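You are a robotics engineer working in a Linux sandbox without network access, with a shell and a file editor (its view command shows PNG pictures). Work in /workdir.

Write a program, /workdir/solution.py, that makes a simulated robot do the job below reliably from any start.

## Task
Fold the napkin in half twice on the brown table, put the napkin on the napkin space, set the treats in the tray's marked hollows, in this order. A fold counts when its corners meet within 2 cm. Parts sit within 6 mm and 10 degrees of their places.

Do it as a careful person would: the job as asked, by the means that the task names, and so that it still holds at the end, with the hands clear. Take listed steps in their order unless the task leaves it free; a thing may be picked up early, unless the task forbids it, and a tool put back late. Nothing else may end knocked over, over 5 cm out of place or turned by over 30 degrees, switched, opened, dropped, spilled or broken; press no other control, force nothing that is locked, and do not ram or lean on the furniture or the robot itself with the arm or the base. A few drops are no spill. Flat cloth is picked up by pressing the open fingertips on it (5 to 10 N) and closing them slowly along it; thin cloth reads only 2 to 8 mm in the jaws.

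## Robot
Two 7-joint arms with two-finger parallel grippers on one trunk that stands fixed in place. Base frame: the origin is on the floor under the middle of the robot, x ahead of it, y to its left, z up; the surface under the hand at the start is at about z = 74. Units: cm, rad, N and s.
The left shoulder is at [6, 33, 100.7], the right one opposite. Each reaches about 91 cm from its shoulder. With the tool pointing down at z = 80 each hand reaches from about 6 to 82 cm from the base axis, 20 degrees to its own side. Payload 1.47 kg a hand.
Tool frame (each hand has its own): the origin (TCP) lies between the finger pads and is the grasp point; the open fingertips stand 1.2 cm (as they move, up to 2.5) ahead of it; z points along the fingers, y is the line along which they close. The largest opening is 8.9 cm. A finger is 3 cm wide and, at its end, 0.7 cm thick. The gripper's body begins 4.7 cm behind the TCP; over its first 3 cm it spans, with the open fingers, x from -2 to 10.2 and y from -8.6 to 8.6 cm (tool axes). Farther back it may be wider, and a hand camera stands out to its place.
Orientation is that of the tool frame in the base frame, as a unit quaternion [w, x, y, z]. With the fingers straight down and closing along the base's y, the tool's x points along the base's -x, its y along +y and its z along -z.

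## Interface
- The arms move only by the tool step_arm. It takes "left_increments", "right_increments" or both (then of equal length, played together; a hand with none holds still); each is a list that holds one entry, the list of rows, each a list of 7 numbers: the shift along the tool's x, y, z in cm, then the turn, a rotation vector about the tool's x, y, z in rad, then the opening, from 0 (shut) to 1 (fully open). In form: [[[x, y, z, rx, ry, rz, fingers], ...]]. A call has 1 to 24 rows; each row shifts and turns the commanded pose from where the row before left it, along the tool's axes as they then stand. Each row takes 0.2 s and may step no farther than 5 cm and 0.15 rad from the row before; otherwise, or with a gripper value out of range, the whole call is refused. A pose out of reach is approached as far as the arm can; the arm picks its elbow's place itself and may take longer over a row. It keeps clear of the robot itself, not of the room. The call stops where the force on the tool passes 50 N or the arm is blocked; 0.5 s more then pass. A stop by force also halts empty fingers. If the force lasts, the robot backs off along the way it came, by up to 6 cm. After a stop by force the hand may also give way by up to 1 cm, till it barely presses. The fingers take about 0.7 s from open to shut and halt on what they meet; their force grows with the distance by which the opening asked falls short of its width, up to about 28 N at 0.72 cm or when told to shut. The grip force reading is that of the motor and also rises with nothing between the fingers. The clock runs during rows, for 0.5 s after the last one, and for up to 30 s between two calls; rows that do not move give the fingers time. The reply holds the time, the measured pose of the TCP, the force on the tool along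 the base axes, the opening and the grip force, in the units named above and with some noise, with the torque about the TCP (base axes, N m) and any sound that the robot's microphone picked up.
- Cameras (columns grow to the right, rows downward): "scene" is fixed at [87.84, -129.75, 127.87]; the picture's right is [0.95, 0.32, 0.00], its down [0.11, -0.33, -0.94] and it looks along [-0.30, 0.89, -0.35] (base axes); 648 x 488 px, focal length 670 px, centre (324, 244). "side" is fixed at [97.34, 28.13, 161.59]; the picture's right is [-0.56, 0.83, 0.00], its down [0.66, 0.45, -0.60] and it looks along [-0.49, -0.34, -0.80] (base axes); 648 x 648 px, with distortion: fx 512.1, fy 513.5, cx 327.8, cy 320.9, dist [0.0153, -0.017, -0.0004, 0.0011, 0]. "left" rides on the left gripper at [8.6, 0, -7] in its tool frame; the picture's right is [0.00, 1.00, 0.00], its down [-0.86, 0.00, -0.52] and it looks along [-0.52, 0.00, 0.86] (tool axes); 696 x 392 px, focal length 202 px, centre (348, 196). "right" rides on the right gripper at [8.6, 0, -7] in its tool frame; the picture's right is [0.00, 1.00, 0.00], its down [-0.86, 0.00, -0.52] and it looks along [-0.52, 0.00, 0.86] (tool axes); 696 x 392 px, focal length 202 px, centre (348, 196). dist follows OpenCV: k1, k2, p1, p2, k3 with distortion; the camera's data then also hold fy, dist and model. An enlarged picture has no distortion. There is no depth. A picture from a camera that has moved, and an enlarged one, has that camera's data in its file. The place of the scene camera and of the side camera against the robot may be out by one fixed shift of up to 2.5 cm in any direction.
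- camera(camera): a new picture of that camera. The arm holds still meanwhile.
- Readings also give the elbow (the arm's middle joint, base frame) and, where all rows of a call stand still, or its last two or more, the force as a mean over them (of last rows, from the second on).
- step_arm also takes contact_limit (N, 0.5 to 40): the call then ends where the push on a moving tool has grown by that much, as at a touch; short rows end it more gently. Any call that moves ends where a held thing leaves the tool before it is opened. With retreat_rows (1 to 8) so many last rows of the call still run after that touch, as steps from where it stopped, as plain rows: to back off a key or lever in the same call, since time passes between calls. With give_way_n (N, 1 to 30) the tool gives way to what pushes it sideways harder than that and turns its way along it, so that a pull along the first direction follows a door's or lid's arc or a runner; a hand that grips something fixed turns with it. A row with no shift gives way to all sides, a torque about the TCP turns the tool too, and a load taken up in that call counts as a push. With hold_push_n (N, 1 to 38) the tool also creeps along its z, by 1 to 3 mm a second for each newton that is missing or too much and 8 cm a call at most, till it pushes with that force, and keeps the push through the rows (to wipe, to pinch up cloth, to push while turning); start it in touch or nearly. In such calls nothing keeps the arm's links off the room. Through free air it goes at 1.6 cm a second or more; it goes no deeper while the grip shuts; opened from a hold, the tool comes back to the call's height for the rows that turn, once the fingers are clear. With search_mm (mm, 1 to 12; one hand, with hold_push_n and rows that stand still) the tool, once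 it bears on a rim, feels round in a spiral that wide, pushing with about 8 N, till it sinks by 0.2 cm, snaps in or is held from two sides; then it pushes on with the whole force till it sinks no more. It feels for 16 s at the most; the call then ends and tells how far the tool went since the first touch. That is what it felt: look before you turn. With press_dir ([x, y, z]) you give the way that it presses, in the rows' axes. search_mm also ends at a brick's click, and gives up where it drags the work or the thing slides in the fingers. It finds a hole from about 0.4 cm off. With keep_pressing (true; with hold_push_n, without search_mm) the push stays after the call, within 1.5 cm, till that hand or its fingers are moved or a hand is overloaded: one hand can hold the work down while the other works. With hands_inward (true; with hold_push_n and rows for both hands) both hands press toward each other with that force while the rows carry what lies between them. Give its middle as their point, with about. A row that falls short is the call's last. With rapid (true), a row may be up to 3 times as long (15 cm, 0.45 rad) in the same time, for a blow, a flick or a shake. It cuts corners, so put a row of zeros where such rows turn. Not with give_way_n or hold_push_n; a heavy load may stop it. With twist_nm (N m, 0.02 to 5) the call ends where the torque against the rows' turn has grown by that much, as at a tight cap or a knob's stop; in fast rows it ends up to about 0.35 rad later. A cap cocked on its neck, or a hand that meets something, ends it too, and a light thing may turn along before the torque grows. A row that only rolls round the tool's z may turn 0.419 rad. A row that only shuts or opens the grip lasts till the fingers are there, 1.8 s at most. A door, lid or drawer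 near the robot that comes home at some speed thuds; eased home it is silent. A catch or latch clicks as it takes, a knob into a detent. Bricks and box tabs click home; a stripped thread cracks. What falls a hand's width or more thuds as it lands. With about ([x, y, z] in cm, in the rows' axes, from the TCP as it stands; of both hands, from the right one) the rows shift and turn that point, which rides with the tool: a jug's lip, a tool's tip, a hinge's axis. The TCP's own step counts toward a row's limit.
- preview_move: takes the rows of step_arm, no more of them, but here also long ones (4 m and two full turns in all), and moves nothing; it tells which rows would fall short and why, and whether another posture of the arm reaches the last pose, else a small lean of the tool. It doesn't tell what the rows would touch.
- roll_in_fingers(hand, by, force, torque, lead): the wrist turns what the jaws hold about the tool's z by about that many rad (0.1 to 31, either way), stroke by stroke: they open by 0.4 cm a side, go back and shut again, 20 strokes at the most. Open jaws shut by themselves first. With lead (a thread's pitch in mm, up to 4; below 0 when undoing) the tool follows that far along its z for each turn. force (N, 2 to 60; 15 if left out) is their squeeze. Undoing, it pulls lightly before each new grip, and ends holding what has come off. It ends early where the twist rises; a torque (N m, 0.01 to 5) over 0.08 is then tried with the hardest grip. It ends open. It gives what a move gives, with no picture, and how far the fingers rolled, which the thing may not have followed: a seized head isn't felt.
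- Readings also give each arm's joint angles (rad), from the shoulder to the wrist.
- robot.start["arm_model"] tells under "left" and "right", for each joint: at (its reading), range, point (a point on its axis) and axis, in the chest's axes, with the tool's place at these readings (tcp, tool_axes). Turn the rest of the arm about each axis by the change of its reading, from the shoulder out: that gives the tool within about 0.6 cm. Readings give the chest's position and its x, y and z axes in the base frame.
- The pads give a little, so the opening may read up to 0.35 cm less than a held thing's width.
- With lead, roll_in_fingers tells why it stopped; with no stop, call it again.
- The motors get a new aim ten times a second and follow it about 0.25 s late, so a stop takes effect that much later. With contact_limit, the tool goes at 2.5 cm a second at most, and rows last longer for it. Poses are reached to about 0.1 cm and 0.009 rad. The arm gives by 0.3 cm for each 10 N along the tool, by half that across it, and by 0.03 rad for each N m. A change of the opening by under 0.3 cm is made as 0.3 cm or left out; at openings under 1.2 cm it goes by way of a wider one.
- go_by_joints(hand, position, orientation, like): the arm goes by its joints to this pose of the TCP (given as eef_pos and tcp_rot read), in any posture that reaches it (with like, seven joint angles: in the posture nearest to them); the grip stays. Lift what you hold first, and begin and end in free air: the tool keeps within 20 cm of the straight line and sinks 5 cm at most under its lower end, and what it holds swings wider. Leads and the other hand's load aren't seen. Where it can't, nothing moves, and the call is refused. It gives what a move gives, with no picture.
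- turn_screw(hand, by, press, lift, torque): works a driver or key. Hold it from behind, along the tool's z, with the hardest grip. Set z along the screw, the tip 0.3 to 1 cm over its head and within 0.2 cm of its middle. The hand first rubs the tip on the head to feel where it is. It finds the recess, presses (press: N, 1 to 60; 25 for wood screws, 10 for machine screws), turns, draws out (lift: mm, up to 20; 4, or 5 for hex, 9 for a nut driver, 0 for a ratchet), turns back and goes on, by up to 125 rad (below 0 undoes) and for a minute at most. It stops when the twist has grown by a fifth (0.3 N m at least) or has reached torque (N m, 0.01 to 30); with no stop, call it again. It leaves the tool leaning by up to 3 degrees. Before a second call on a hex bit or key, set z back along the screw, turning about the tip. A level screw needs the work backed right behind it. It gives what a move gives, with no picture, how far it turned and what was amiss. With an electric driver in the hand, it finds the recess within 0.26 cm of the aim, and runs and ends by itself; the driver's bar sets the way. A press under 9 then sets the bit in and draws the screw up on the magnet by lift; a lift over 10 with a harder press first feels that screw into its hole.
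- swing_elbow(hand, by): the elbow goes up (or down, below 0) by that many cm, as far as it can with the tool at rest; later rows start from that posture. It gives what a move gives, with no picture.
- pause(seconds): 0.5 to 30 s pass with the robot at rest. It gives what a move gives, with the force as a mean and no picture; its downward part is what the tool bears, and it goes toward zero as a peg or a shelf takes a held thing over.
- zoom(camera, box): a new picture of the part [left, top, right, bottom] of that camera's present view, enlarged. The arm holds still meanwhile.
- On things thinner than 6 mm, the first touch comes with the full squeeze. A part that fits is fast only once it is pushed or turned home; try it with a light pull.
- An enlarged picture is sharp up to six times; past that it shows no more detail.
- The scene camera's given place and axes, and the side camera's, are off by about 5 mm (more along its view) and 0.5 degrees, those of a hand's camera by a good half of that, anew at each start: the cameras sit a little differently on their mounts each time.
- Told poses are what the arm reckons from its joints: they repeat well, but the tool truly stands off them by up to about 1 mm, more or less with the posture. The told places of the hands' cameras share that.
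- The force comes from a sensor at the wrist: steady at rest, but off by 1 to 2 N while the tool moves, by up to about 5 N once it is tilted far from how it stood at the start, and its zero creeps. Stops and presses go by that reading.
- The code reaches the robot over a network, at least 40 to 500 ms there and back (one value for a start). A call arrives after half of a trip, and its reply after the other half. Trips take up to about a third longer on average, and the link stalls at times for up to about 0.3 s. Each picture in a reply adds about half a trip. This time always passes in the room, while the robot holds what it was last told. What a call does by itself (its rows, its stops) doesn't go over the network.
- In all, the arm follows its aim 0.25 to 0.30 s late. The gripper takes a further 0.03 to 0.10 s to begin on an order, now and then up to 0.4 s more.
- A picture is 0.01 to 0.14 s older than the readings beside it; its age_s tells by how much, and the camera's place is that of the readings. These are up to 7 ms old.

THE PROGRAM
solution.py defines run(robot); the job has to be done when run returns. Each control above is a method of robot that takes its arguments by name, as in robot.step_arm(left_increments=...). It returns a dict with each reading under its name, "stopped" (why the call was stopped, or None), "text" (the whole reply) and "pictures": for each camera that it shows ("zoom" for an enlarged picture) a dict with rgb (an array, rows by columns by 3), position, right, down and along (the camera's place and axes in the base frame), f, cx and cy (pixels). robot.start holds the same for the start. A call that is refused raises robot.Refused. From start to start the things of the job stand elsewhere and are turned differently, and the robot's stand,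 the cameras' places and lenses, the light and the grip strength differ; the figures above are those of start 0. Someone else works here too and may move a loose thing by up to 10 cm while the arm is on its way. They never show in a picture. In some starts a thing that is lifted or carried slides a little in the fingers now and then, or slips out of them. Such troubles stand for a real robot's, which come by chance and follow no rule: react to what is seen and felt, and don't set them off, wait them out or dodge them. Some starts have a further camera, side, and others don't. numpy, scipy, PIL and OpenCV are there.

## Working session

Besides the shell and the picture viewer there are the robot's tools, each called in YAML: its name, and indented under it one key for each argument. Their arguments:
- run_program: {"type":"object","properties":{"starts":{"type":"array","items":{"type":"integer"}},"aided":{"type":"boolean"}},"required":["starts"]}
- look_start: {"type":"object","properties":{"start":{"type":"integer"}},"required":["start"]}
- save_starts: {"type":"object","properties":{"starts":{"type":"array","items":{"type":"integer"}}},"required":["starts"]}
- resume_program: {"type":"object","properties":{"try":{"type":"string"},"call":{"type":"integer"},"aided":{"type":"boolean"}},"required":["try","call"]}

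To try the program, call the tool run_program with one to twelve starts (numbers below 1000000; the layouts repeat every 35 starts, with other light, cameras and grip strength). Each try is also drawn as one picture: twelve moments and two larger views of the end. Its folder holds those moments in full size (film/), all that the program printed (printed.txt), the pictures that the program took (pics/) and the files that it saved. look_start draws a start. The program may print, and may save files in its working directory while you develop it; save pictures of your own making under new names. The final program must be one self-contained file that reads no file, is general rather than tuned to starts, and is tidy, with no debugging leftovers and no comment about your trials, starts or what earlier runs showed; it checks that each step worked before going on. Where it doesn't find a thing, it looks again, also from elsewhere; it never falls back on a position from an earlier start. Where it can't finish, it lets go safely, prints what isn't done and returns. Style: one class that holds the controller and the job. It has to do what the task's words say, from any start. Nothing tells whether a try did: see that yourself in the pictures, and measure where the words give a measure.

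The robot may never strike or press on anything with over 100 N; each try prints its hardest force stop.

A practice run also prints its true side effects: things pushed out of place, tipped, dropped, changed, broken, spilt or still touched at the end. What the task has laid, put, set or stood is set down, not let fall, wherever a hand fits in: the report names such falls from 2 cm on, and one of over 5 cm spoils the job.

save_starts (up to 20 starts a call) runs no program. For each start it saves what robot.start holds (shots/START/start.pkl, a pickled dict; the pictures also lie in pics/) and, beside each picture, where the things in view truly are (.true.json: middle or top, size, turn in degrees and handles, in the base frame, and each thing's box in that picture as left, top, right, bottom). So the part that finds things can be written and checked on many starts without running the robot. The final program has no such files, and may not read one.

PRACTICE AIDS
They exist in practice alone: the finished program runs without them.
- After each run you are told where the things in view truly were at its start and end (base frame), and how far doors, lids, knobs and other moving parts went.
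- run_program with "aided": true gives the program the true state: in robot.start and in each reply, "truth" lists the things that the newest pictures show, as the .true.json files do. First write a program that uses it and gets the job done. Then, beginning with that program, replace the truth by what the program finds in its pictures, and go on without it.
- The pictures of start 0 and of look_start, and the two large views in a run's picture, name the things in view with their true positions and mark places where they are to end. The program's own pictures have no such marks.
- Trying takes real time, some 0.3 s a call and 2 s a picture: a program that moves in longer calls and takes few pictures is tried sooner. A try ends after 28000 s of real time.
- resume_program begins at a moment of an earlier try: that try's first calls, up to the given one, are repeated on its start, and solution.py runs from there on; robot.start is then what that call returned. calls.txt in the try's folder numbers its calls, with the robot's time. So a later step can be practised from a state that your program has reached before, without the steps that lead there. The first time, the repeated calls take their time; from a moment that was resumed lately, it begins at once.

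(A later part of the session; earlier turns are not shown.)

```bash
cd /workdir && cat src/g_cloth.py
```

```text
    # ---------------------------------------------------------------- napkin

    def see_napkin(self):
        """Look where the napkin lies, and that it lies as neatly as it should; gives its middle and bearing."""
        near, angle, size = self.napkin
        for farther, swing in (0, 0), (10, 40), (16, -40):
            view = self.look('right', near, 0.4 * size[0] + 12 + farther, 0.5 * size[0] + 24 + farther, swing)
            found = self.find_napkin(view, size, near, 12, angle + np.arange(-30, 31, 2.))
            self.note('stray', found and self.stray_cloth(view, *found, size))
            if found and (size == OPEN or self.stray_cloth(view, *found, size) < 3):
                self.napkin = *found, size
                self.note_treats(view, found[0])
                return found
        raise Failed('I do not see the napkin lie flat with its corners together')

    def hindrance(self, waypoints, patches, things):
        """How badly these poses, and these patches (middle, bearing, size) of cloth, fit the arms and the things."""
        total = sum(max(0, 1.3 - outside(things, *patch).min(initial=99)) for patch in patches)
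        for waypoint in waypoints:
            for hand, (position, axes, _) in waypoint.items():
                total += 2 * self.strain(hand, position, axes) + max(0, 2 - clearance(position, axes, 5, things))
        return total

    def plan_fold(self, fold, middle, toward):
        """The (end, direction, lean) that suits this fold and the step after it best."""
        hold, things, (low, high) = fold.hold, self.things(), self.bounds
        size = hold.length + hold.drag + hold.tail + 5, fold.size[1] + 1.5

        def plan(values):
            return at(values, TABLE), values[2], np.clip(values[3], 0, fold.lean)

        def cost(values):
            end, direction, lean = plan(values)
            steps = sum(laying(hold, middle, toward, end, direction, lean), [])[::2]
            poses = [on_crease(hold, *step) for step in steps + leaving(*steps[-1])[-2:]]
            laid, bed = (end - distance * heading(direction) for distance in (fold.behind, size[0] / 2 - 3))
            rim = placed(rectangle(*size), bed, direction)
            if fold.result == STRIP:
                poses += [on_crease(SECOND_FOLD.hold, laid + z * UP, direction + 90) for z in (0, 14)]
            else:
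                poses += [scooping(CARRYING, laid, direction, 9, 4, rise) for rise in (0, 3)]
                rim = np.r_[rim, [laid + 11.5 * heading(direction)]]
            patches = [(tip, turned, (7, size[1])) for tip, turned, _ in steps[1:4]] + [(bed, direction, size)] * 4
            overhang = max(0, low[0] - rim[:, 0].min(), (rim[:, :2] - high).max())
            unusual = ((direction - fold.direction) / 20) ** 2 + ((values[3] - fold.lean) / 22) ** 2
            return self.hindrance(poses, patches, things) + 4 * overhang + unusual + apart(end, HANDY) / 30

        fits, spread = [], np.r_[np.zeros((1, 4)), np.diag([-6, 8, 12, -8])]
        for place, share in (HANDY, 1), (middle[:2], 0.4):
            first = np.array([*place, fold.direction, share * fold.lean])
            fits.append(optimize.minimize(cost, first, method='Nelder-Mead',
                                          options=dict(initial_simplex=first + spread, xatol=0.3, fatol=0.03)))
        best = min(fits, key=lambda fit: fit.fun)
        self.note('plan', best.fun, best.x, best.nfev)
        return plan(best.x)

    def reaching(self, hold, *step):
        """Waypoint on a crease, with the right hand leant outward as far as its reach needs."""
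        for more in range(0, 15, 2):
            waypoint = on_crease(hold._replace(splay=dict(hold.splay, right=hold.splay['right'] + more)), *step)
            if self.spare_reach('right', *waypoint['right'][:2]) > 0.9:
                break
        return waypoint

    def aim(self, fold, hands):
        """Hover over the fold line and give each hand's pose on it as its own camera sees it, or None."""
        hold, (middle, toward, _) = fold.hold, self.napkin
        hover = self.reaching(hold._replace(half=max(hold.half, 11)), middle + 13 * UP, toward, 0, fold.opening)
        if not all([self.travel(hand, *hover[hand]) for hand in hands]):
            return None
        poses = {}
        for hand in hands:
            mark = placed((0, fold.marks[hand]), middle, toward)
            view = self.shoot(hand, mark, 18)
            whole, seen = self.find_napkin(view, fold.size, middle, 11, [toward]), self.crossing(view, mark, toward, 2.2)
            self.note('mark', hand, None if seen is None else (seen, seen - mark))
            if seen is None or whole and abs((whole[0] - middle) @ heading(toward)) > 3:
                return None
            along, across = (seen - mark) @ np.c_[heading(toward), heading(toward + 90)]
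            offset = np.add(fold.offsets[hand], (along, np.clip(across, -0.7, 0.7)))
            poses[hand] = self.reaching(hold, placed(offset, middle, toward), toward)[hand]
        return poses

    def pinch(self, poses, opening, rate):
        """Press the open fingertips on the cloth and close them along it, by about rate cm a row."""
        sunk = tip_ahead(0) - tip_ahead(opening) - 0.9
        self.follow([{hand: (position + sunk * axes[:, 2] + z * UP, axes, opening)
                      for hand, (position, axes, _) in poses.items()} for z in (5, 0)])
        openings = np.r_[[opening] * 3, np.linspace(opening, 0, round(opening / rate) + 1), 0, 0]
        for _ in range(6):
            rows = [[[0] * 6 + [width / FULL_OPENING] for width in openings[:24]]]
            reply = self.call('step_arm', hold_push_n=7, **{hand + '_increments': rows for hand in poses})
            openings = openings[openings < max(map(self.width, poses))] if reply['stopped'] else openings[24:]
            if not len(openings):
                break
        self.opening.update(dict.fromkeys(poses, 0.))
        self.note('pinch', [(hand, self.width(hand)) for hand in poses])

    def take_up(self, fold):
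        """Pinch the fold line with both hands; a hand that misses a layer aims afresh and tries again."""
        missed = HANDS
        for attempt in range(3):
            if not (poses := self.aim(fold, missed)):
                break
            self.pinch(poses, min(fold.opening + 0.4 * attempt, FULL_OPENING), fold.rate)
            missed = [hand for hand in HANDS if not fold.least <= self.width(hand) < 1]
            if not missed:
                return True
            self.open_hands(missed)
        if holding := [hand for hand in HANDS if hand not in missed]:
            self.open_hands(holding)
        return False

    def open_hands(self, hands):
        poses = {hand: self.pose(hand) for hand in hands}
        self.follow([{hand: (position + z * UP, axes, opening) for hand, (position, axes) in poses.items()}
                     for z, opening in ((0.3, 1.5), (0.3, 3), (0.3, 4.5), (6, 4.5))])

    def lead(self, hold, steps):
        """Take held cloth through these steps, going on after a stop for as long as it stays in the jaws."""
        route = [self.reaching(hold, *step) for step in steps]
        for _ in range(3):
            if self.follow(route, step=2.2) or min(self.width(hand) for hand in hold.splay) < 0.05:
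                break
            here = self.pose('right')[0]
            route = route[np.argmin([np.linalg.norm(waypoint['right'][0] - here) for waypoint in route]):]

    def lay(self, hold, stages):
        for steps in stages:
            self.lead(hold, steps)
        self.follow([self.reaching(hold, *step) for step in leaving(*stages[-1][-1])])

    def fold(self, fold):
        """Lift the napkin by its middle line, so that it hangs double, and lay it down again."""
        for _ in range(4):
            middle, toward = self.napkin[:2]
            end, direction, lean = self.plan_fold(fold, middle, toward)
            if self.take_up(fold):
                left, right = (position + tip_ahead(0) * axes[:, 2] for position, axes in map(self.pose, HANDS))
                hold = fold.hold._replace(half=apart(left, right) / 2)
                self.lay(hold, laying(hold, (left + right) / 2, toward, end, direction, lean))
                self.napkin = end - fold.behind * heading(direction), direction + fold.quarter, fold.result
            self.park('left')
            self.see_napkin()
            if self.napkin[2] == fold.result:
                return
        raise Failed('I cannot get hold of the napkin')

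    def plan_transfer(self, middle, toward):
        """The hold and stages that take the folded napkin to its space, over the side of the tray that suits best."""
        space, treats, plans = placed(NAPKIN_SPACE, *self.tray), self.obstacles(), []
        for (quarter, awkward), lean in itertools.product(((0, 0), (-90, 1), (90, 1), (180, 5)), (28, 14)):
            direction = toward + wrap(self.tray[1] + quarter - toward - 20) + 20
            hold = CARRYING._replace(back_to_back=direction > toward)
            lane = placed((-15.5, 0), space, direction)
            start, end = placed((4.8, 0), middle, toward), placed((4.8, SCOOP_ASIDE - 0.8), space, direction)
            trip = start, toward, end, direction, lean, np.any(lane[:2] < self.bounds[0] + 3)
            under = np.min([outside(treats, tip - 1.5 * heading(turned), turned, (8, 18))
                            for tip, turned, _ in ferrying(*trip)[1]], axis=0) < 1
            stages = ferrying(*trip, treats[under, 2].max(initial=0) + 16)
            poses = [on_crease(hold, *step) for step in sum(stages, [])[::2] + leaving(*stages[-1][-1])[-4:]]
            cost = self.hindrance(poses, [(lane, direction, (11, 17))] * 4, treats)
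            plans.append((cost + awkward + abs(direction - toward) / 100 - lean / 14, hold, stages))
        self.note('transfer', [(cost, stages[-1][-1][1], stages[1][0][0][2]) for cost, _, stages in plans])
        return min(plans, key=lambda plan: plan[0])[1:]

    def scoop(self, hold, middle, toward, depth):
        """Slide one finger under the second crease and shut the other on it; True if all layers are in the jaws."""
        pose = functools.partial(scooping, hold, middle, toward)
        if not self.travel('right', *pose(9, 4, 12)['right']):
            return False
        self.follow([pose(9, 4, rise) for rise in (4, 0)])
        self.follow([pose(8 - depth, opening) for opening in (*np.linspace(4, 0, 9), 0, 0)], step=0.7)
        self.note('scoop', self.width('right'))
        if self.width('right') > 0.175:
            return True
        self.follow([pose(8 - depth, opening) for opening in (1, 2, 3)] + [pose(10, 3, rise) for rise in (0.5, 10)], step=2)
        return False

    def move_napkin(self):
        """Put the folded napkin on its space."""
        for attempt in range(4):
            self.view_tray()
            middle, toward = self.see_napkin()
            middle = placed((0, SCOOP_ASIDE), middle, toward)
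            hold, stages = self.plan_transfer(middle, toward)
            if self.scoop(hold, middle, toward, 3.2 + 0.4 * attempt):
                break
        else:
            raise Failed('I cannot get hold of the folded napkin')
        self.lay(hold, stages)
        self.napkin = at(placed(NAPKIN_SPACE, *self.tray), TRAY_FLOOR + 0.2), stages[-1][-1][1], SQUARE
        self.see_napkin()
```

```bash
cd /workdir && cat src/d_napkin_vision.py src/e_thing_vision.py src/f_survey.py src/i_job.py
```

```text
    # ------------------------------------------------------ seeing the napkin

    def find_napkin(self, picture, size, near, radius, angles):
        """Middle and bearing of the napkin's top layer of this size, on the level of near, or None."""
        along, across = (np.arange(-side / 2 - 1, side / 2 + 1.1, 0.4) for side in size)
        template = plaid(along - (NAPKIN - size[0]) / 2, across + (NAPKIN - size[1]) / 2)
        template[np.abs(along) > size[0] / 2] = template[:, np.abs(across) > size[1] / 2] = 0.2
        fits = []
        for angle in angles:
            view, places = self.top_view(picture, near, angle, np.divide(size, 2) + 1 + radius, 2.5)
            score, index = best_match(redness(view), template)
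            fits.append((score, place_of(places, index), angle))
        score, middle, angle = max(fits, key=lambda fit: fit[0])
        self.note('napkin', size, score, middle, angle)
        return (middle, angle) if score > 0.5 else None

    def stray_cloth(self, picture, middle, angle, size):
        """Area of the red cloth that shows more than a fold's tolerance outside the top layer."""
        view, places = self.top_view(picture, middle, angle, np.divide(size, 2) + 3, 5)
        red, beyond = redness(view), outside(places, middle, angle, size)
        limit = (np.nanpercentile(red[beyond < 0], 75) + np.nanmedian(red[beyond > 2])) / 2
        return np.sum(red[beyond > 2] > limit) / 25

    def crossing(self, picture, near, angle, slack=1.3):
        """The crossing of two bands that lies near a place, on that place's level, or None."""
        steps = np.arange(-2, 2.01, 0.1)
        view, places = self.top_view(picture, near, angle, (2 + slack,) * 2, 10)
        score, index = best_match(redness(view), plaid(steps, steps))
        found = place_of(places, index)
        whole = not np.isnan(view[tuple(slice(max(0, round(i) - 18), round(i) + 19) for i in index)]).any()
        return found if score > 0.7 and whole and np.abs(index / 10 - 2 - slack).max() < slack - 0.05 else None

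    def calibrate(self, hand, pictures, middle, angle):
        """Find how a hand's camera truly sits on its mount, from several views of the plaid."""
        grid = np.array([middle + PITCH * (i * heading(angle) + k * heading(angle + 90))
                         for i in range(-2, 3) for k in range(-2, 3)])
        sightings = []
        for picture in pictures:
            found = [self.crossing(picture, place, angle) for place in grid]
            seen = [n for n, place in enumerate(found) if place is not None]
            if len(seen) >= 6:
                sightings.append((picture, seen, self.pixels(picture, [found[n] for n in seen])))

        def residuals(values):
            mount, offsets = values[:6] * MOUNT_ERROR, values[6:].reshape(-1, 3)
            parts = [values[:6], (offsets / [20, 20, 0.05]).ravel()]
            for picture, seen, pixels in sightings:
                weight = np.linalg.norm(picture['position'] - middle) / picture['f'] / 0.03
                parts.append((self.pixels(picture, (grid + offsets)[seen], mount) - pixels).ravel() * weight)
            return np.concatenate(parts)

        fit = optimize.least_squares(residuals, np.zeros(6 + grid.size), method='lm')
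        fit = optimize.least_squares(residuals, fit.x, loss='soft_l1', x_scale='jac', max_nfev=30)
        if len(sightings) < 3 or np.median(np.abs(fit.fun)) > 2 or np.abs(fit.x[:6]).max() > 5:
            return False
        self.mount[hand] = fit.x[:6] * MOUNT_ERROR
        return True

    # -------------------------------------------- seeing the tray and treats

    def candidates(self, picture, outline, feature, near, radius, angles):
        """Likely (score, centre, bearing) of an outline within a radius of a place, the best first."""
        scale = 3
        reach = int(np.ceil(np.linalg.norm(outline[:, :2], axis=1).max() * scale)) + 1
        view, places = self.top_view(picture, near, 0, (radius + reach / scale,) * 2, scale)
        slope = np.stack([ndimage.gaussian_filter(feature(view), 0.9, order=o, truncate=3) for o in ((1, 0), (0, 1))], -1)
        slope = np.nan_to_num(slope / np.sqrt((slope ** 2).sum(-1, keepdims=True) + (0.15 / scale) ** 2))
        scores = []
        for angle in angles:
            kernel = np.zeros((2 * reach + 1, 2 * reach + 1, 2), np.float32)
            cells = np.round(placed(outline, 0, angle)[:, :2] * scale).astype(int) + reach
            np.add.at(kernel, tuple(cells.T), placed(outline[:, 2:], 0, angle)[:, :2] / len(outline))
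            scores.append(cv2.matchTemplate(slope.astype(np.float32), kernel, cv2.TM_CCORR))
        best, turned = np.max(scores, axis=0), np.argmax(scores, axis=0)
        peaks = np.argwhere((best == ndimage.maximum_filter(best, 2 * scale + 1)) & (best > 0.25))
        found = [(best[r, c], places[r + reach, c + reach], angles[turned[r, c]]) for r, c in peaks]
        return sorted(found, key=lambda one: -one[0])[:40]

    def snap(self, picture, outline, feature, centre, angle, bulge=0.):
        """Fit an outline to the edges near it; gives the share of it that is seen, the centre and the bearing."""
        leverage = outline[:, 0] * outline[:, 3] - outline[:, 1] * outline[:, 2]
        sight = centre - picture['position']
        for span in (0.7, 0.4, 0.3):
            offsets = np.arange(-span, span + 0.01, 0.025)
            normals = placed(outline[:, 2:], 0, angle)
            swell = bulge * (np.hypot(1, normals @ sight / sight[2]) - 1)
            lines = placed(outline, centre, angle)[:, None] + (offsets - swell[:, None])[..., None] * normals[:, None]
            rise = np.gradient(feature(self.sample(picture, lines, 0.06)), 0.025, axis=1)
            in_view = max(np.isfinite(rise).all(1).sum(), 0.6 * len(outline))
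            rise = ndimage.gaussian_filter1d(np.nan_to_num(rise), 2, axis=1)
            gaps, strength = offsets[rise.argmax(1)], np.clip(rise.max(1) / 0.6, 0, 1) ** 2
            effect = np.c_[normals[:, :2], leverage, np.ones(len(outline))]
            change, weight = np.zeros(4), strength
            for tolerance in (0.4, 0.2, 0.1, 0.07, 0.07):
                change = np.linalg.solve(effect.T * weight @ effect + 0.05 * np.eye(4), effect.T * weight @ gaps)
                weight = strength / (1 + ((gaps - effect @ change) / tolerance) ** 2)
            centre, angle = centre + at(change, 0), angle + np.degrees(change[2])
        seen = (np.abs(gaps - effect @ change) < 0.15) & (strength > 0.15)
        return seen.sum() / in_view * (-0.2 - 0.12 * (bulge > 0) < change[3] < 0.22), centre, angle

    def find_tray(self, picture, near, radius):
        """Enter the tray's place if the picture shows it; the treats that sit in it go along."""
        outline = np.concatenate([TRAY_FRAME] + [HOLLOWS[name] for name in HOLLOWS if name not in self.seated])
        angles = self.tray[1] + np.arange(-36, 37, 2.) if self.tray else np.arange(0, 360, 2.)
        found = self.candidates(picture, outline, brightness, at(near, TRAY_TOP), radius, angles)
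        fits = [self.snap(picture, outline, brightness, centre, angle + flip)
                for _, centre, angle in found[:3] for flip in ((0,) if self.tray else (0, 180))]
        share, *tray = max(fits, key=lambda fit: fit[0], default=(0,))
        self.note('tray', share, self.tray and tray and (tray[0] - self.tray[0], tray[1] - self.tray[1]))
        if share > 0.5:
            self.tray = tuple(tray)
            for name in self.seated:
                self.treats[name] = self.hollow(name, TRAY_FLOOR + TREATS[name].level), self.tray[1] + 90
        return share > 0.5

    def looks_like(self, picture, name, centre, angle):
        """Whether the colours within a found outline are those of the treat."""
        treat = TREATS[name]
        if name == 'pie':
            star, filling = ([centre + r * heading(angle + a + 72 * n) for n in range(5)] for r, a in ((0.8, 0), (1.6, 36)))
            light, dark = np.median(self.sample(picture, np.array([star, filling]))[..., 1], axis=1)
            return dark < 0.62 * light
        if name == FALLEN:
            cap, body = redness(self.sample(picture, placed([[(x, y) for y in (-1, 0, 1)] for x in (4.85, 0)], centre, angle)))
            return np.median(cap) > 0.3 and np.median(body) < 0.12
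        red, green, _ = self.sample(picture, placed(np.multiply.outer((1.2, 1.45), treat.outline[:, :2]), centre, angle)).T
        if np.mean(green > 1.1 * red) > 0.08 and name in ('apple', 'milk'):  # a square of the plaid
            return False
        if name == 'milk':
            red, green, blue = self.sample(picture, placed(ring(2.2)[None], centre - 5.2 * UP, 0))[0].T
            if np.mean((blue > 0.55 * red) & (green > 0.7 * red) & (green > 70)) < 0.4:
                return False
        inside = placed(np.multiply.outer((0.35, 0.55, 0.75), treat.outline[:, :2]), centre, angle)
        red, green, blue = self.sample(picture, inside).T
        if name == 'orange' and np.nanpercentile(red, 10) < 0.55 * np.nanpercentile(red, 85):
            return False
        tint, glare = (green - blue) / np.maximum(red - blue, 1), red > 225
        coloured = np.where(glare, red > 1.3 * blue, (red > 1.6 * blue) & (red > 1.33 * green))
        return np.mean(coloured & (treat.tint[0] < tint) & (tint < treat.tint[1] * np.where(glare, 1.2, 1))) > 0.55

    def find_treat(self, picture, name, near, radius, floor=TABLE, allowed=lambda place: True):
        """(centre, bearing) of a treat that stands on the given floor near a place, or None."""
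        treat, fits = TREATS[name], []
        near = at(near, floor + treat.level)
        for feature in treat.features:
            found = self.candidates(picture, treat.outline, feature, near, radius, treat.turns)
            for score, centre, angle in [one for one in found if one[0] > treat.least and allowed(one[1])][:6]:
                if self.looks_like(picture, name, centre, angle):
                    share, centre, angle = self.snap(picture, treat.outline, feature, centre, angle, treat.bulge)
                    if share > 0.65 and (radius < 5 or score + share > treat.least + 0.9):
                        fits.append((score + share, centre, angle))
        return max(fits, key=lambda fit: fit[0])[1:] if fits else None

    def stem_evidence(self, picture, name, centre):
        """For each of DIRECTIONS, how much the picture speaks for or against the fruit's stem lying that way."""
        treat = TREATS[name]
        centre = max((self.snap(picture, treat.outline, feature, centre, 0, treat.bulge) for feature in treat.features),
                     key=lambda fit: fit[0])[1]
        sight = picture['position'] - centre
        scale = picture['f'] / np.linalg.norm(sight)
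        red = np.log(ndimage.gaussian_filter(picture['rgb'][..., 0] + 20., 0.04 * scale))
        dark = ndimage.maximum_filter(ndimage.black_tophat(red, int(0.8 * scale)), int(0.3 * scale) | 1)
        dark = ndimage.gaussian_filter(np.minimum(dark, 0.4), 0.12 * scale)
        seen = self.sample(dict(picture, rgb=dark), (centre + STEMS[name] * DIRECTIONS)[None])[0]
        facing = np.clip(3 * DIRECTIONS @ sight / np.linalg.norm(sight), 0, 1)
        return facing * np.nan_to_num(seen - 0.15)

    def on_tray(self, point):
        return outside(point, *self.tray, TRAY_SIZE) < 0

    def on_bare_table(self, point):
        return not self.on_tray(point) and outside(point, *self.napkin) > 1

    def note_treats(self, picture, near):
        """Enter the treats that a wide view shows on the bare table; gives their names."""
        found = {name: self.find_treat(picture, name, near, 45, allowed=self.on_bare_table)
                 for name in WANTED if name not in self.seated}
        found = {name: place for name, place in found.items() if place}
        self.treats.update(found)
        return set(found)

    # ---------------------------------------------------------- looking round

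    def survey(self):
        """Find the napkin, the tray and the treats, and calibrate both hand cameras on the napkin."""
        self.park('right')
        for x, y in (52, 22), (45, 40), (62, 5), (45, -5):
            left_view = self.look('left', np.array([x, y, TABLE]), 30, 56)
            napkin = self.find_napkin(left_view, OPEN, np.array([x, y, TABLE]), 28, range(135, 225, 2))
            if napkin:
                break
        else:
            raise Failed('I cannot find the napkin')
        for hand in HANDS:
            if hand == 'right':
                self.park('left')
            for attempt in range(3):
                middle, angle = napkin
                sideways = heading(self.outward(hand, middle) + 90)
                views = []
                for shift, distance, swing in (-7, 42, -90), (0, 30, 0), (7, 42, 90), (-8, 48, 20):
                    self.travel(hand, *self.viewpoint(hand, middle + shift * sideways, distance + 2 * attempt, swing))
                    views.append(self.shoot(hand, middle, 19))
                if self.calibrate(hand, views, middle, angle):
                    break
                view = self.look(hand, middle, 30, 50)
                napkin = self.find_napkin(view, OPEN, middle, 15, range(135, 225, 2)) or napkin
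        for x, y in (52, -25), (45, -45), (45, -5), (65, -25):
            right_view = self.look('right', np.array([x, y, TABLE]), 30, 56)
            if self.find_tray(right_view, (x, y), 32):
                break
        else:
            raise Failed('I cannot find the tray')
        self.napkin = *napkin, OPEN
        self.note_treats(right_view, (x + 10, y))
        self.refresh(WANTED)
        things = np.r_[placed(rectangle(*OPEN), *napkin), self.things()]
        self.bounds = things[:, :2].min(0), things[:, :2].max(0)

    def view_tray(self, along=0., distance=44):
        """Look at the tray afresh, aiming this far along it from its middle; gives the picture."""
        for farther, swing in (0, 0), (10, 40), (14, -40):
            target = placed((along, 0), *self.tray)
            view = self.look('right', target, 0.6 * (distance + farther), distance + farther, swing)
            if self.find_tray(view, self.tray[0], 12 + farther):
                return view
        raise Failed('I cannot find the tray any more')

    def hollow(self, name, z):
        return at(placed(TREATS[name].hollow, *self.tray), z)

    def obstacles(self, but=None):
        return np.concatenate([np.zeros((0, 3))] + [surface(name, *place) for name, place in self.treats.items()
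                                                    if name != but])

    def things(self, but=None):
        return np.r_[self.obstacles(but), placed(rectangle(*TRAY_SIZE)[::3], *self.tray)]

    # ------------------------------------------------------------------- job

    def withdraw(self, hand):
        """Set down whatever a hand still holds, and take it clear of the table."""
        if 0.05 < self.width(hand) and self.opening[hand] < self.width(hand) and self.now[hand + '_finger_force'] > 1.5:
            self.move(hand, at(self.pose(hand)[0], TABLE + 3), step=0.5, contact_limit=5)
            self.set_opening(hand, np.linspace(self.width(hand), min(self.width(hand) + 3, FULL_OPENING), 5))
        self.park(hand)

    def work(self):
        steps = {'look round': self.survey,
                 'fold the napkin in half': lambda: self.fold(FIRST_FOLD),
                 'fold it in half again': lambda: self.fold(SECOND_FOLD),
                 'put it on the napkin space': self.move_napkin,
                 'set the treats in their hollows': self.set_treats}
        for number, step in enumerate(steps.values()):
            try:
                step()
            except (Failed, self.robot.Refused) as trouble:
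                print(f"{trouble}. Not done: {'; '.join(list(steps)[number:])}.")
                break
        else:
            print('The napkin lies folded on its space and all treats sit in their hollows.')
        for hand in HANDS:
            self.withdraw(hand)

    def note(self, *a):
        pass


def run(robot):
    TreatTrayJob(robot).work()
```

```bash
cd /workdir && cat src/h_treats.py
```

```text
    # ------------------------------------------------------ finding a treat

    def refresh(self, names):
        """Look again where these treats stand, from further places while some are not seen; gives those."""
        known = [self.treats[name][0] for name in names if name in self.treats]
        unseen = {name for name in names if name not in self.treats or not self.on_tray(self.treats[name][0])}
        for spot in [np.mean(known, axis=0) if known else (68, -22), (70, -38), (68, -6)]:
            if unseen:
                unseen -= self.note_treats(self.look('right', at(spot, TABLE), 30, 46), spot)
        return unseen

    def hunt(self, name, spot):
        """Enter where a wide view of a spot shows the treat, on the table or astray on the tray."""
        view = self.look('right', at(spot, TABLE), 30, 48)
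        self.find_tray(view, self.tray[0], 12)
        found = (self.find_treat(view, name, spot, 45, allowed=self.on_bare_table)
                 or self.find_treat(view, name, spot, 30, TRAY_TOP, self.on_tray))
        if found:
            self.treats[name] = found
        return bool(found)

    def sight(self, name):
        """Enter a treat's exact place, as seen from straight above; False if it is not near where it was."""
        for _ in range(3):
            near = self.treats[name][0]
            floor = self.floor_under(name, near)
            views = (self.look('right', at(near, floor + TREATS[name].level), 14, 28, 0, slant) for slant in (0, -22))
            if not (found := next(filter(None, (self.find_treat(view, name, near, 13, floor) for view in views)), None)):
                break
            self.treats[name] = found
            if apart(found[0], near) < 2.5 and floor == self.floor_under(name, found[0]):
                return True
        return False

    def locate(self, name):
        """The middle of a treat, hunted for if it is not where it was last seen."""
        spots = [(70, -30), (66, 0), (62, -55), self.tray[0], (48, 25)]
        if name in self.treats:
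            if self.sight(name):
                return self.treats[name][0]
            if name == 'milk':
                self.raise_bottle()
            spots.insert(0, self.treats[name][0])
        if not any(self.hunt(name, spot) and self.sight(name) for spot in spots):
            raise Failed('I cannot find it')
        return self.treats[name][0]

    def floor_under(self, name, point):
        if not self.on_tray(point):
            return TABLE
        in_space = (point - self.tray[0]) @ heading(self.tray[1]) < 1.3
        return TRAY_FLOOR + 0.5 if in_space or apart(point, self.hollow(name, 0)) < 1.3 else TRAY_TOP

    def find_stem(self, name, unseen):
        """Which way a fruit's stem points; if it shows from no side, the direction given for that."""
        centre, evidence = self.treats[name][0], 0
        for swing, slant in (0, 0), (0, -35), (0, 35), (90, 0):
            view = self.look('right', centre, 5, 24, swing, slant)
            evidence = evidence + self.stem_evidence(view, name, centre)
            stem = DIRECTIONS[evidence.argmax()]
            self.note('stem', name, slant, evidence.max(), tilt(stem), bearing(stem))
            if tilt(stem) < ASKEW and evidence.max() > 0.1:
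                break
        return stem if evidence.max() > 0.1 else unseen

    def sits(self, view, name):
        """Whether a picture of the tray shows the treat in its hollow."""
        hollow = self.hollow(name, TRAY_FLOOR + TREATS[name].level)
        found = self.find_treat(view, name, hollow, 3, TRAY_FLOOR)
        self.note('sits', name, found and (found[0] - hollow, wrap(found[1] - self.tray[1] - 90, 180)))
        return bool(found) and apart(found[0], hollow) < (0.38 if name == 'carrot' else 0.48)

    def inspect(self, names):
        """Look which of these treats sit in their hollows; a doubtful one is looked at from elsewhere too."""
        view = self.view_tray(10, 36)
        self.seated |= set(names)
        for name in [name for name in names if not self.sits(view, name)]:
            for swing, slant in (30, 0), (0, -22):
                view = self.look('right', self.hollow(name, TRAY_FLOOR + TREATS[name].level), 20, 34, swing, slant)
                self.find_tray(view, self.tray[0], 12)
                if self.sits(view, name):
                    break
            else:
                self.seated.remove(name)

    # ----------------------------------------------------- handling a treat

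    def best_hold(self, hand, name, centre, floor, axis, leans, rolls=(0,)):
        """The (merit, side, lean, roll) that is within reach and keeps the hand farthest from the other treats."""
        out, obstacles = self.outward(hand, centre), self.obstacles(name)
        swings = [wrap(axis + k - out) for k in (0, 180)] if name in LONG else range(-120, 121, 10)
        options = []
        for swing, lean, roll in itertools.product(swings, leans, rolls):
            position, axes = holding(name, centre, floor, out + swing, lean, roll)
            strain = max(self.strain(hand, position + z * UP, axes) for z in (0, 8)) + max(abs(swing) - 155, 0)
            room = clearance(position, axes, TREATS[name].width + 2, obstacles)
            merit = min(room, 2.5) - 3 * strain - abs(swing) / 200 - abs(lean - 14) / 30 - abs(roll) / 20
            options.append((merit, out + swing, lean, roll))
        return max(options)

    def plan_pick(self, hand, name):
        centre, angle = self.treats[name]
        leans = range(2, 33 if apart(centre, self.shoulder(hand)) < EASY_REACH else 57, 6)
        rolls = range(-24, 25, 8) if name in LONG else (0,)
        return self.best_hold(hand, name, centre, self.floor_under(name, centre), angle, leans, rolls)

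    def holds(self, hand, name):
        treat = TREATS[name]
        return treat.squeeze + 0.12 < self.width(hand) < treat.width + 0.6 and self.now[hand + '_finger_force'] > 1.5

    def grip(self, hand, name, position, axes):
        """Lower the open hand round a treat and shut it; if that fails, lift it clear again."""
        treat = TREATS[name]
        self.move(hand, position, step=0.5, contact_limit=8)
        if self.is_at(hand, position, axes):
            self.set_opening(hand, [*np.arange(treat.squeeze, treat.width + 1.15, 0.4)[::-1], treat.squeeze])
            if self.holds(hand, name):
                return True
        self.let_go(hand, treat.width + 2.2)
        return False

    def let_go(self, hand, opening):
        position, axes = self.pose(hand)
        self.set_opening(hand, [*np.linspace(self.width(hand), opening, 5)[1:], opening])
        self.follow([{hand: (position + z * UP, axes, None)} for z in (1, 3, 11)], step=3)

    def pick(self, hand, name, wary):
        """Take a treat, if wary only after a last look that it is still there; True if it is held."""
        treat, (centre, angle) = TREATS[name], self.treats[name]
        position, axes = holding(name, centre, self.floor_under(name, centre), *self.plan_pick(hand, name)[1:])
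        if not self.travel(hand, position + (treat.height - treat.grip + 3) * UP, axes, treat.width + 2.2):
            return False
        view = self.shoot(hand, centre, 8)
        fits = [self.snap(view, treat.outline, feature, centre, angle, treat.bulge) for feature in treat.features]
        self.note('again', name, [(share, again - centre) for share, again, _ in fits])
        if wary and not any(share > 0.5 and apart(again, centre) < 0.7 for share, again, _ in fits):
            return False
        return self.grip(hand, name, position, axes)

    def lowest_route(self, hand, name, start, end):
        """Path for a held treat that bends round the others, and the level to keep its underside at."""
        others, share = self.obstacles(name), np.linspace(0, 1, 13)[:, None]
        lowest = TRAY_TOP + 1.5 if len(self.treats) >= len(WANTED) else TABLE + 6
        routes = []
        for bend in 0, -4, 4, -8, 8, -12, 12:
            path = start + share * (end - start) + bend * np.sin(np.pi * share) * heading(bearing(end - start) + 90)
            gaps = np.linalg.norm(others[:, None, :2] - path[None, 2:-2, :2], axis=2).min(1)
            level = max(lowest, others[gaps < (8.5 if name in LONG else 6.5), 2].max(initial=0) + 1.2,
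                        others[gaps < 12, 2].max(initial=0) - 4)
            far = max(apart(point, self.shoulder(hand)) - apart(start, self.shoulder(hand)) for point in path)
            if bend == 0 or (far < 2 and path[:, 0].min() > end[0] - 2):
                routes.append((level + 0.1 * abs(bend), level, path))
        return min(routes, key=lambda route: route[0])[1:]

    def carry(self, hand, name, target, floor):
        """Carry the held treat low, to above the pose in which it would stand on the floor."""
        start, axes = self.pose(hand)
        level, path = self.lowest_route(hand, name, start, target[0])
        height = level + target[0][2] - floor
        swings = [wrap(bearing(a[:, 0]) - self.outward(hand, p)) for p, a in ((start, axes), target)]
        route = [(start + 0.7 * UP, axes), (at(start, height), axes)] if start[2] < height - 0.7 else []
        for share, point in zip(np.linspace(0, 1, 13)[2::2], path[2::2]):
            side = self.outward(hand, point) + np.interp(share, (0, 1), swings)
            route.append((at(point, height), leaning(side + 180, lean_of(axes)) @ pointing_down(side)))
        self.follow([{hand: (*pose, None)} for pose in route], step=1.2 if name == 'milk' else 2.5)

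    def put_down(self, hand, name, position, axes):
        """Set the held treat down with the hand in this pose."""
        self.carry(hand, name, (position, axes), self.floor_under(name, position))
        self.move(hand, position - 0.3 * UP, axes, step=0.3, contact_limit=4)
        self.let_go(hand, TREATS[name].width + 1.8)

    def free_shift(self, hand, name, position, axes):
        """The shift that takes a treat, held in this pose, to a free place on the table near the right arm."""
        treat, centre, things = TREATS[name], self.treats[name][0], self.things(name)
        needed, down = 3 + np.abs(treat.outline[:, :2]).max(), (TABLE - self.floor_under(name, centre)) * UP

        def cost(shift):
            room = min(apart(thing, centre + shift) for thing in things) * self.on_bare_table(centre + shift)
            crowding = max(0, needed - room, 1.5 - clearance(position + shift, axes, treat.width + 2, things),
                           *(self.bounds[0] - (centre + shift)[:2]), *((centre + shift)[:2] - self.bounds[1]))
            far = max(apart(centre + shift, self.shoulder('right')), 58) + np.linalg.norm(shift) / 3
            return far + 5 * (crowding + self.strain(hand, position + shift, axes))

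        return min((length * heading(way) + down for length in (1, 5, 9, 13, 18) for way in range(0, 360, 15)), key=cost)

    def fetch(self, name, wary, turned=0.):
        """Bring a treat nearer and turn it by so many degrees, with the hand that reaches it best."""
        centre, angle = self.treats[name]
        hand = min(HANDS, key=lambda one: apart(centre, self.shoulder(one)))
        if hand == 'left':
            self.park('right')
        if self.pick(hand, name, wary):
            (position, axes), spin = self.pose(hand), turn(UP, turned)
            position, axes = centre + spin @ (position - centre), spin @ axes
            shift = self.free_shift(hand, name, position, axes)
            self.note('fetch', hand, centre, shift, lean_of(axes), turned)
            self.put_down(hand, name, position + shift, axes)
            self.treats[name] = centre + shift, angle + turned
        if hand == 'left':
            self.park('left')

    def plan_pitch(self, name, stem):
        """(tilt that is left, first pose, last pose) of the best way to pitch a treat's stem or neck upward."""
        centre, wide = self.treats[name][0], TREATS[name].width + 2.2
        centre = at(centre, self.floor_under(name, centre) + TREATS[name].width / 2)
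        things = self.obstacles(name) if self.on_tray(centre) else self.things(name)
        out = self.outward('right', centre)
        swings = wrap(bearing(stem) - out + np.array([0, 180])) if name == FALLEN else np.arange(-120, 121, 10)

        def poses(side, height):
            for lean in range(-40, 66, 5):
                axes = leaning(side + 180, lean) @ pointing_down(side)
                position = centre + height * UP - 1.3 * axes[:, 2]
                lowest = position[2] + min((axes @ corner)[2] for corner in ((10.5, 0, -4.7), (-4.5, 0, -7.7)))
                if (lowest > TABLE + 2 and not self.strain('right', position + 5 * UP, axes)
                        and clearance(position, axes, wide, things) > 0.7):
                    yield position, axes

        options = [(tilt(last[1] @ first[1].T @ stem), first, last) for side in out + swings[np.abs(swings) < 150]
                   for first, last in itertools.product(poses(side, 0), poses(side, 2.95 if name == FALLEN else 0))]
        return min(options, key=lambda one: one[0] + sum(tilt(-axes[:, 2]) for _, axes in one[1:]) / 20, default=(180,))

    def turn_upright(self, name, stem):
        """Take a treat that lies askew, pitch it up and set it down; it is first moved if the arm lacks room for that."""
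        (centre, angle), wide = self.treats[name], TREATS[name].width + 2.2
        left, *poses = self.plan_pitch(name, stem)
        self.note('upright', left, [(bearing(axes[:, 0]), lean_of(axes)) for _, axes in poses])
        if name == FALLEN and left > 3:
            self.fetch(name, True, wrap(self.outward('right', centre) + 90 - angle, 180))
        elif left > max(tilt(stem) - 35, 15) and not self.on_tray(centre):
            self.fetch(name, True)
        elif poses and self.travel('right', poses[0][0] + 5 * UP, poses[0][1], wide) and self.grip('right', name, *poses[0]):
            rise = 2.5 if name == FALLEN else 1.2
            self.follow([{'right': (position + rise * UP, axes, None)} for position, axes in poses], step=0.5)
            self.move('right', poses[1][0] - 0.9 * UP, poses[1][1], step=0.15, contact_limit=3)
            self.let_go('right', wide)

    def raise_bottle(self):
        """Stand the milk up again if it has fallen over."""
        self.treats[FALLEN] = self.treats.pop('milk')
        for attempt in range(6):
            if not (self.sight(FALLEN) or not attempt and self.hunt(FALLEN, self.treats[FALLEN][0]) and self.sight(FALLEN)):
                break
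            self.turn_upright(FALLEN, heading(self.treats[FALLEN][1]))
        self.treats['milk'] = at(self.treats.pop(FALLEN)[0], TABLE + TREATS['milk'].level), 0.

    def seat(self, name):
        """Carry the held treat to its hollow and set it down there; False if it is lost on the way."""
        origin = self.pose('right')
        floor, lean = TRAY_TOP if name == 'carrot' else TRAY_FLOOR, lean_of(origin[1])
        for _ in range(5):
            hollow = self.hollow(name, 0)
            side = self.best_hold('right', name, hollow, floor, self.tray[1] + 90, (lean,))[1]
            self.carry('right', name, holding(name, hollow, floor, side, lean), floor)
            for rise in 0, 7, 14:
                if rise:
                    self.move('right', self.pose('right')[0] + 7 * UP)
                if not self.holds('right', name):
                    self.treats[name] = at(self.pose('right')[0], TABLE + TREATS[name].level), 0.
                    return False
                if self.find_tray(self.shoot('right', at(hollow, TRAY_TOP), 18 + rise), self.tray[0], 12):
                    break
            if apart(hollow, self.hollow(name, 0)) < 1:
                break
        if name == 'carrot':
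            side += wrap(self.tray[1] + 90 - side, 180)
        position, axes = holding(name, self.hollow(name, 0), floor, side, lean)
        self.follow([{'right': (at(position, z), axes, None)} for z in (self.pose('right')[0][2], position[2] + 2.4)], step=2)
        self.move('right', position - 0.3 * UP, axes, step=0.15, contact_limit=4)
        high = self.pose('right')[0][2] - position[2]
        self.note('down', name, high, self.width('right'))
        if high > 1.6 and not self.now['stopped'] and self.holds('right', name):
            self.put_down('right', name, *origin)
            return False
        if 0.75 < high < 1.6 and name in ('pie', 'milk') and self.holds('right', name):
            still = [[[0, 0, 0, 0, 0, 0, self.opening['right'] / FULL_OPENING]] * 3]
            self.call('step_arm', right_increments=still, hold_push_n=5, search_mm=5, press_dir=(-axes[2]).tolist())
            self.note('search', self.pose('right')[0] - position)
        self.treats[name] = self.hollow(name, TRAY_FLOOR + TREATS[name].level), self.tray[1] + 90
        self.let_go('right', TREATS[name].width + 1.8)
        return True

    def set_treat(self, name, attempt):
        """One try at a treat: it is fetched if it lies far off, turned up if askew, and else taken to its hollow."""
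        wary, mind_stem = attempt % 3 < 2, name in STEMS and attempt < 8
        if apart(self.locate(name), self.shoulder('right')) > EASY_REACH:
            self.fetch(name, wary)
        elif mind_stem and tilt(stem := self.find_stem(name, heading(0) if attempt else UP)) > ASKEW:
            self.turn_upright(name, stem)
        elif self.pick('right', name, wary) and self.seat(name):
            self.inspect([name, *self.seated])
            if mind_stem and name in self.seated and tilt(self.find_stem(name, UP)) > ASKEW:
                self.seated.remove(name)

    def set_treats(self):
        tries = dict.fromkeys(WANTED, 0)
        while waiting := [name for name in WANTED if name not in self.seated and tries[name] < 11]:
            unseen = self.refresh(waiting)
            ease = {name: 1.5 if name in unseen else min(self.plan_pick('right', name)[0], 0.8) for name in waiting}
            name = max(waiting, key=lambda one: ease[one] - tries[one] / 2)
            try:
                self.set_treat(name, tries[name])
            except Failed as trouble:
                print(f'The {name}: {trouble}.')
                tries[name] += 3
            tries[name] += 1
        if missing := [name for name in WANTED if name not in self.seated]:
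            raise Failed(f"I cannot seat the {', the '.join(missing)}")
```

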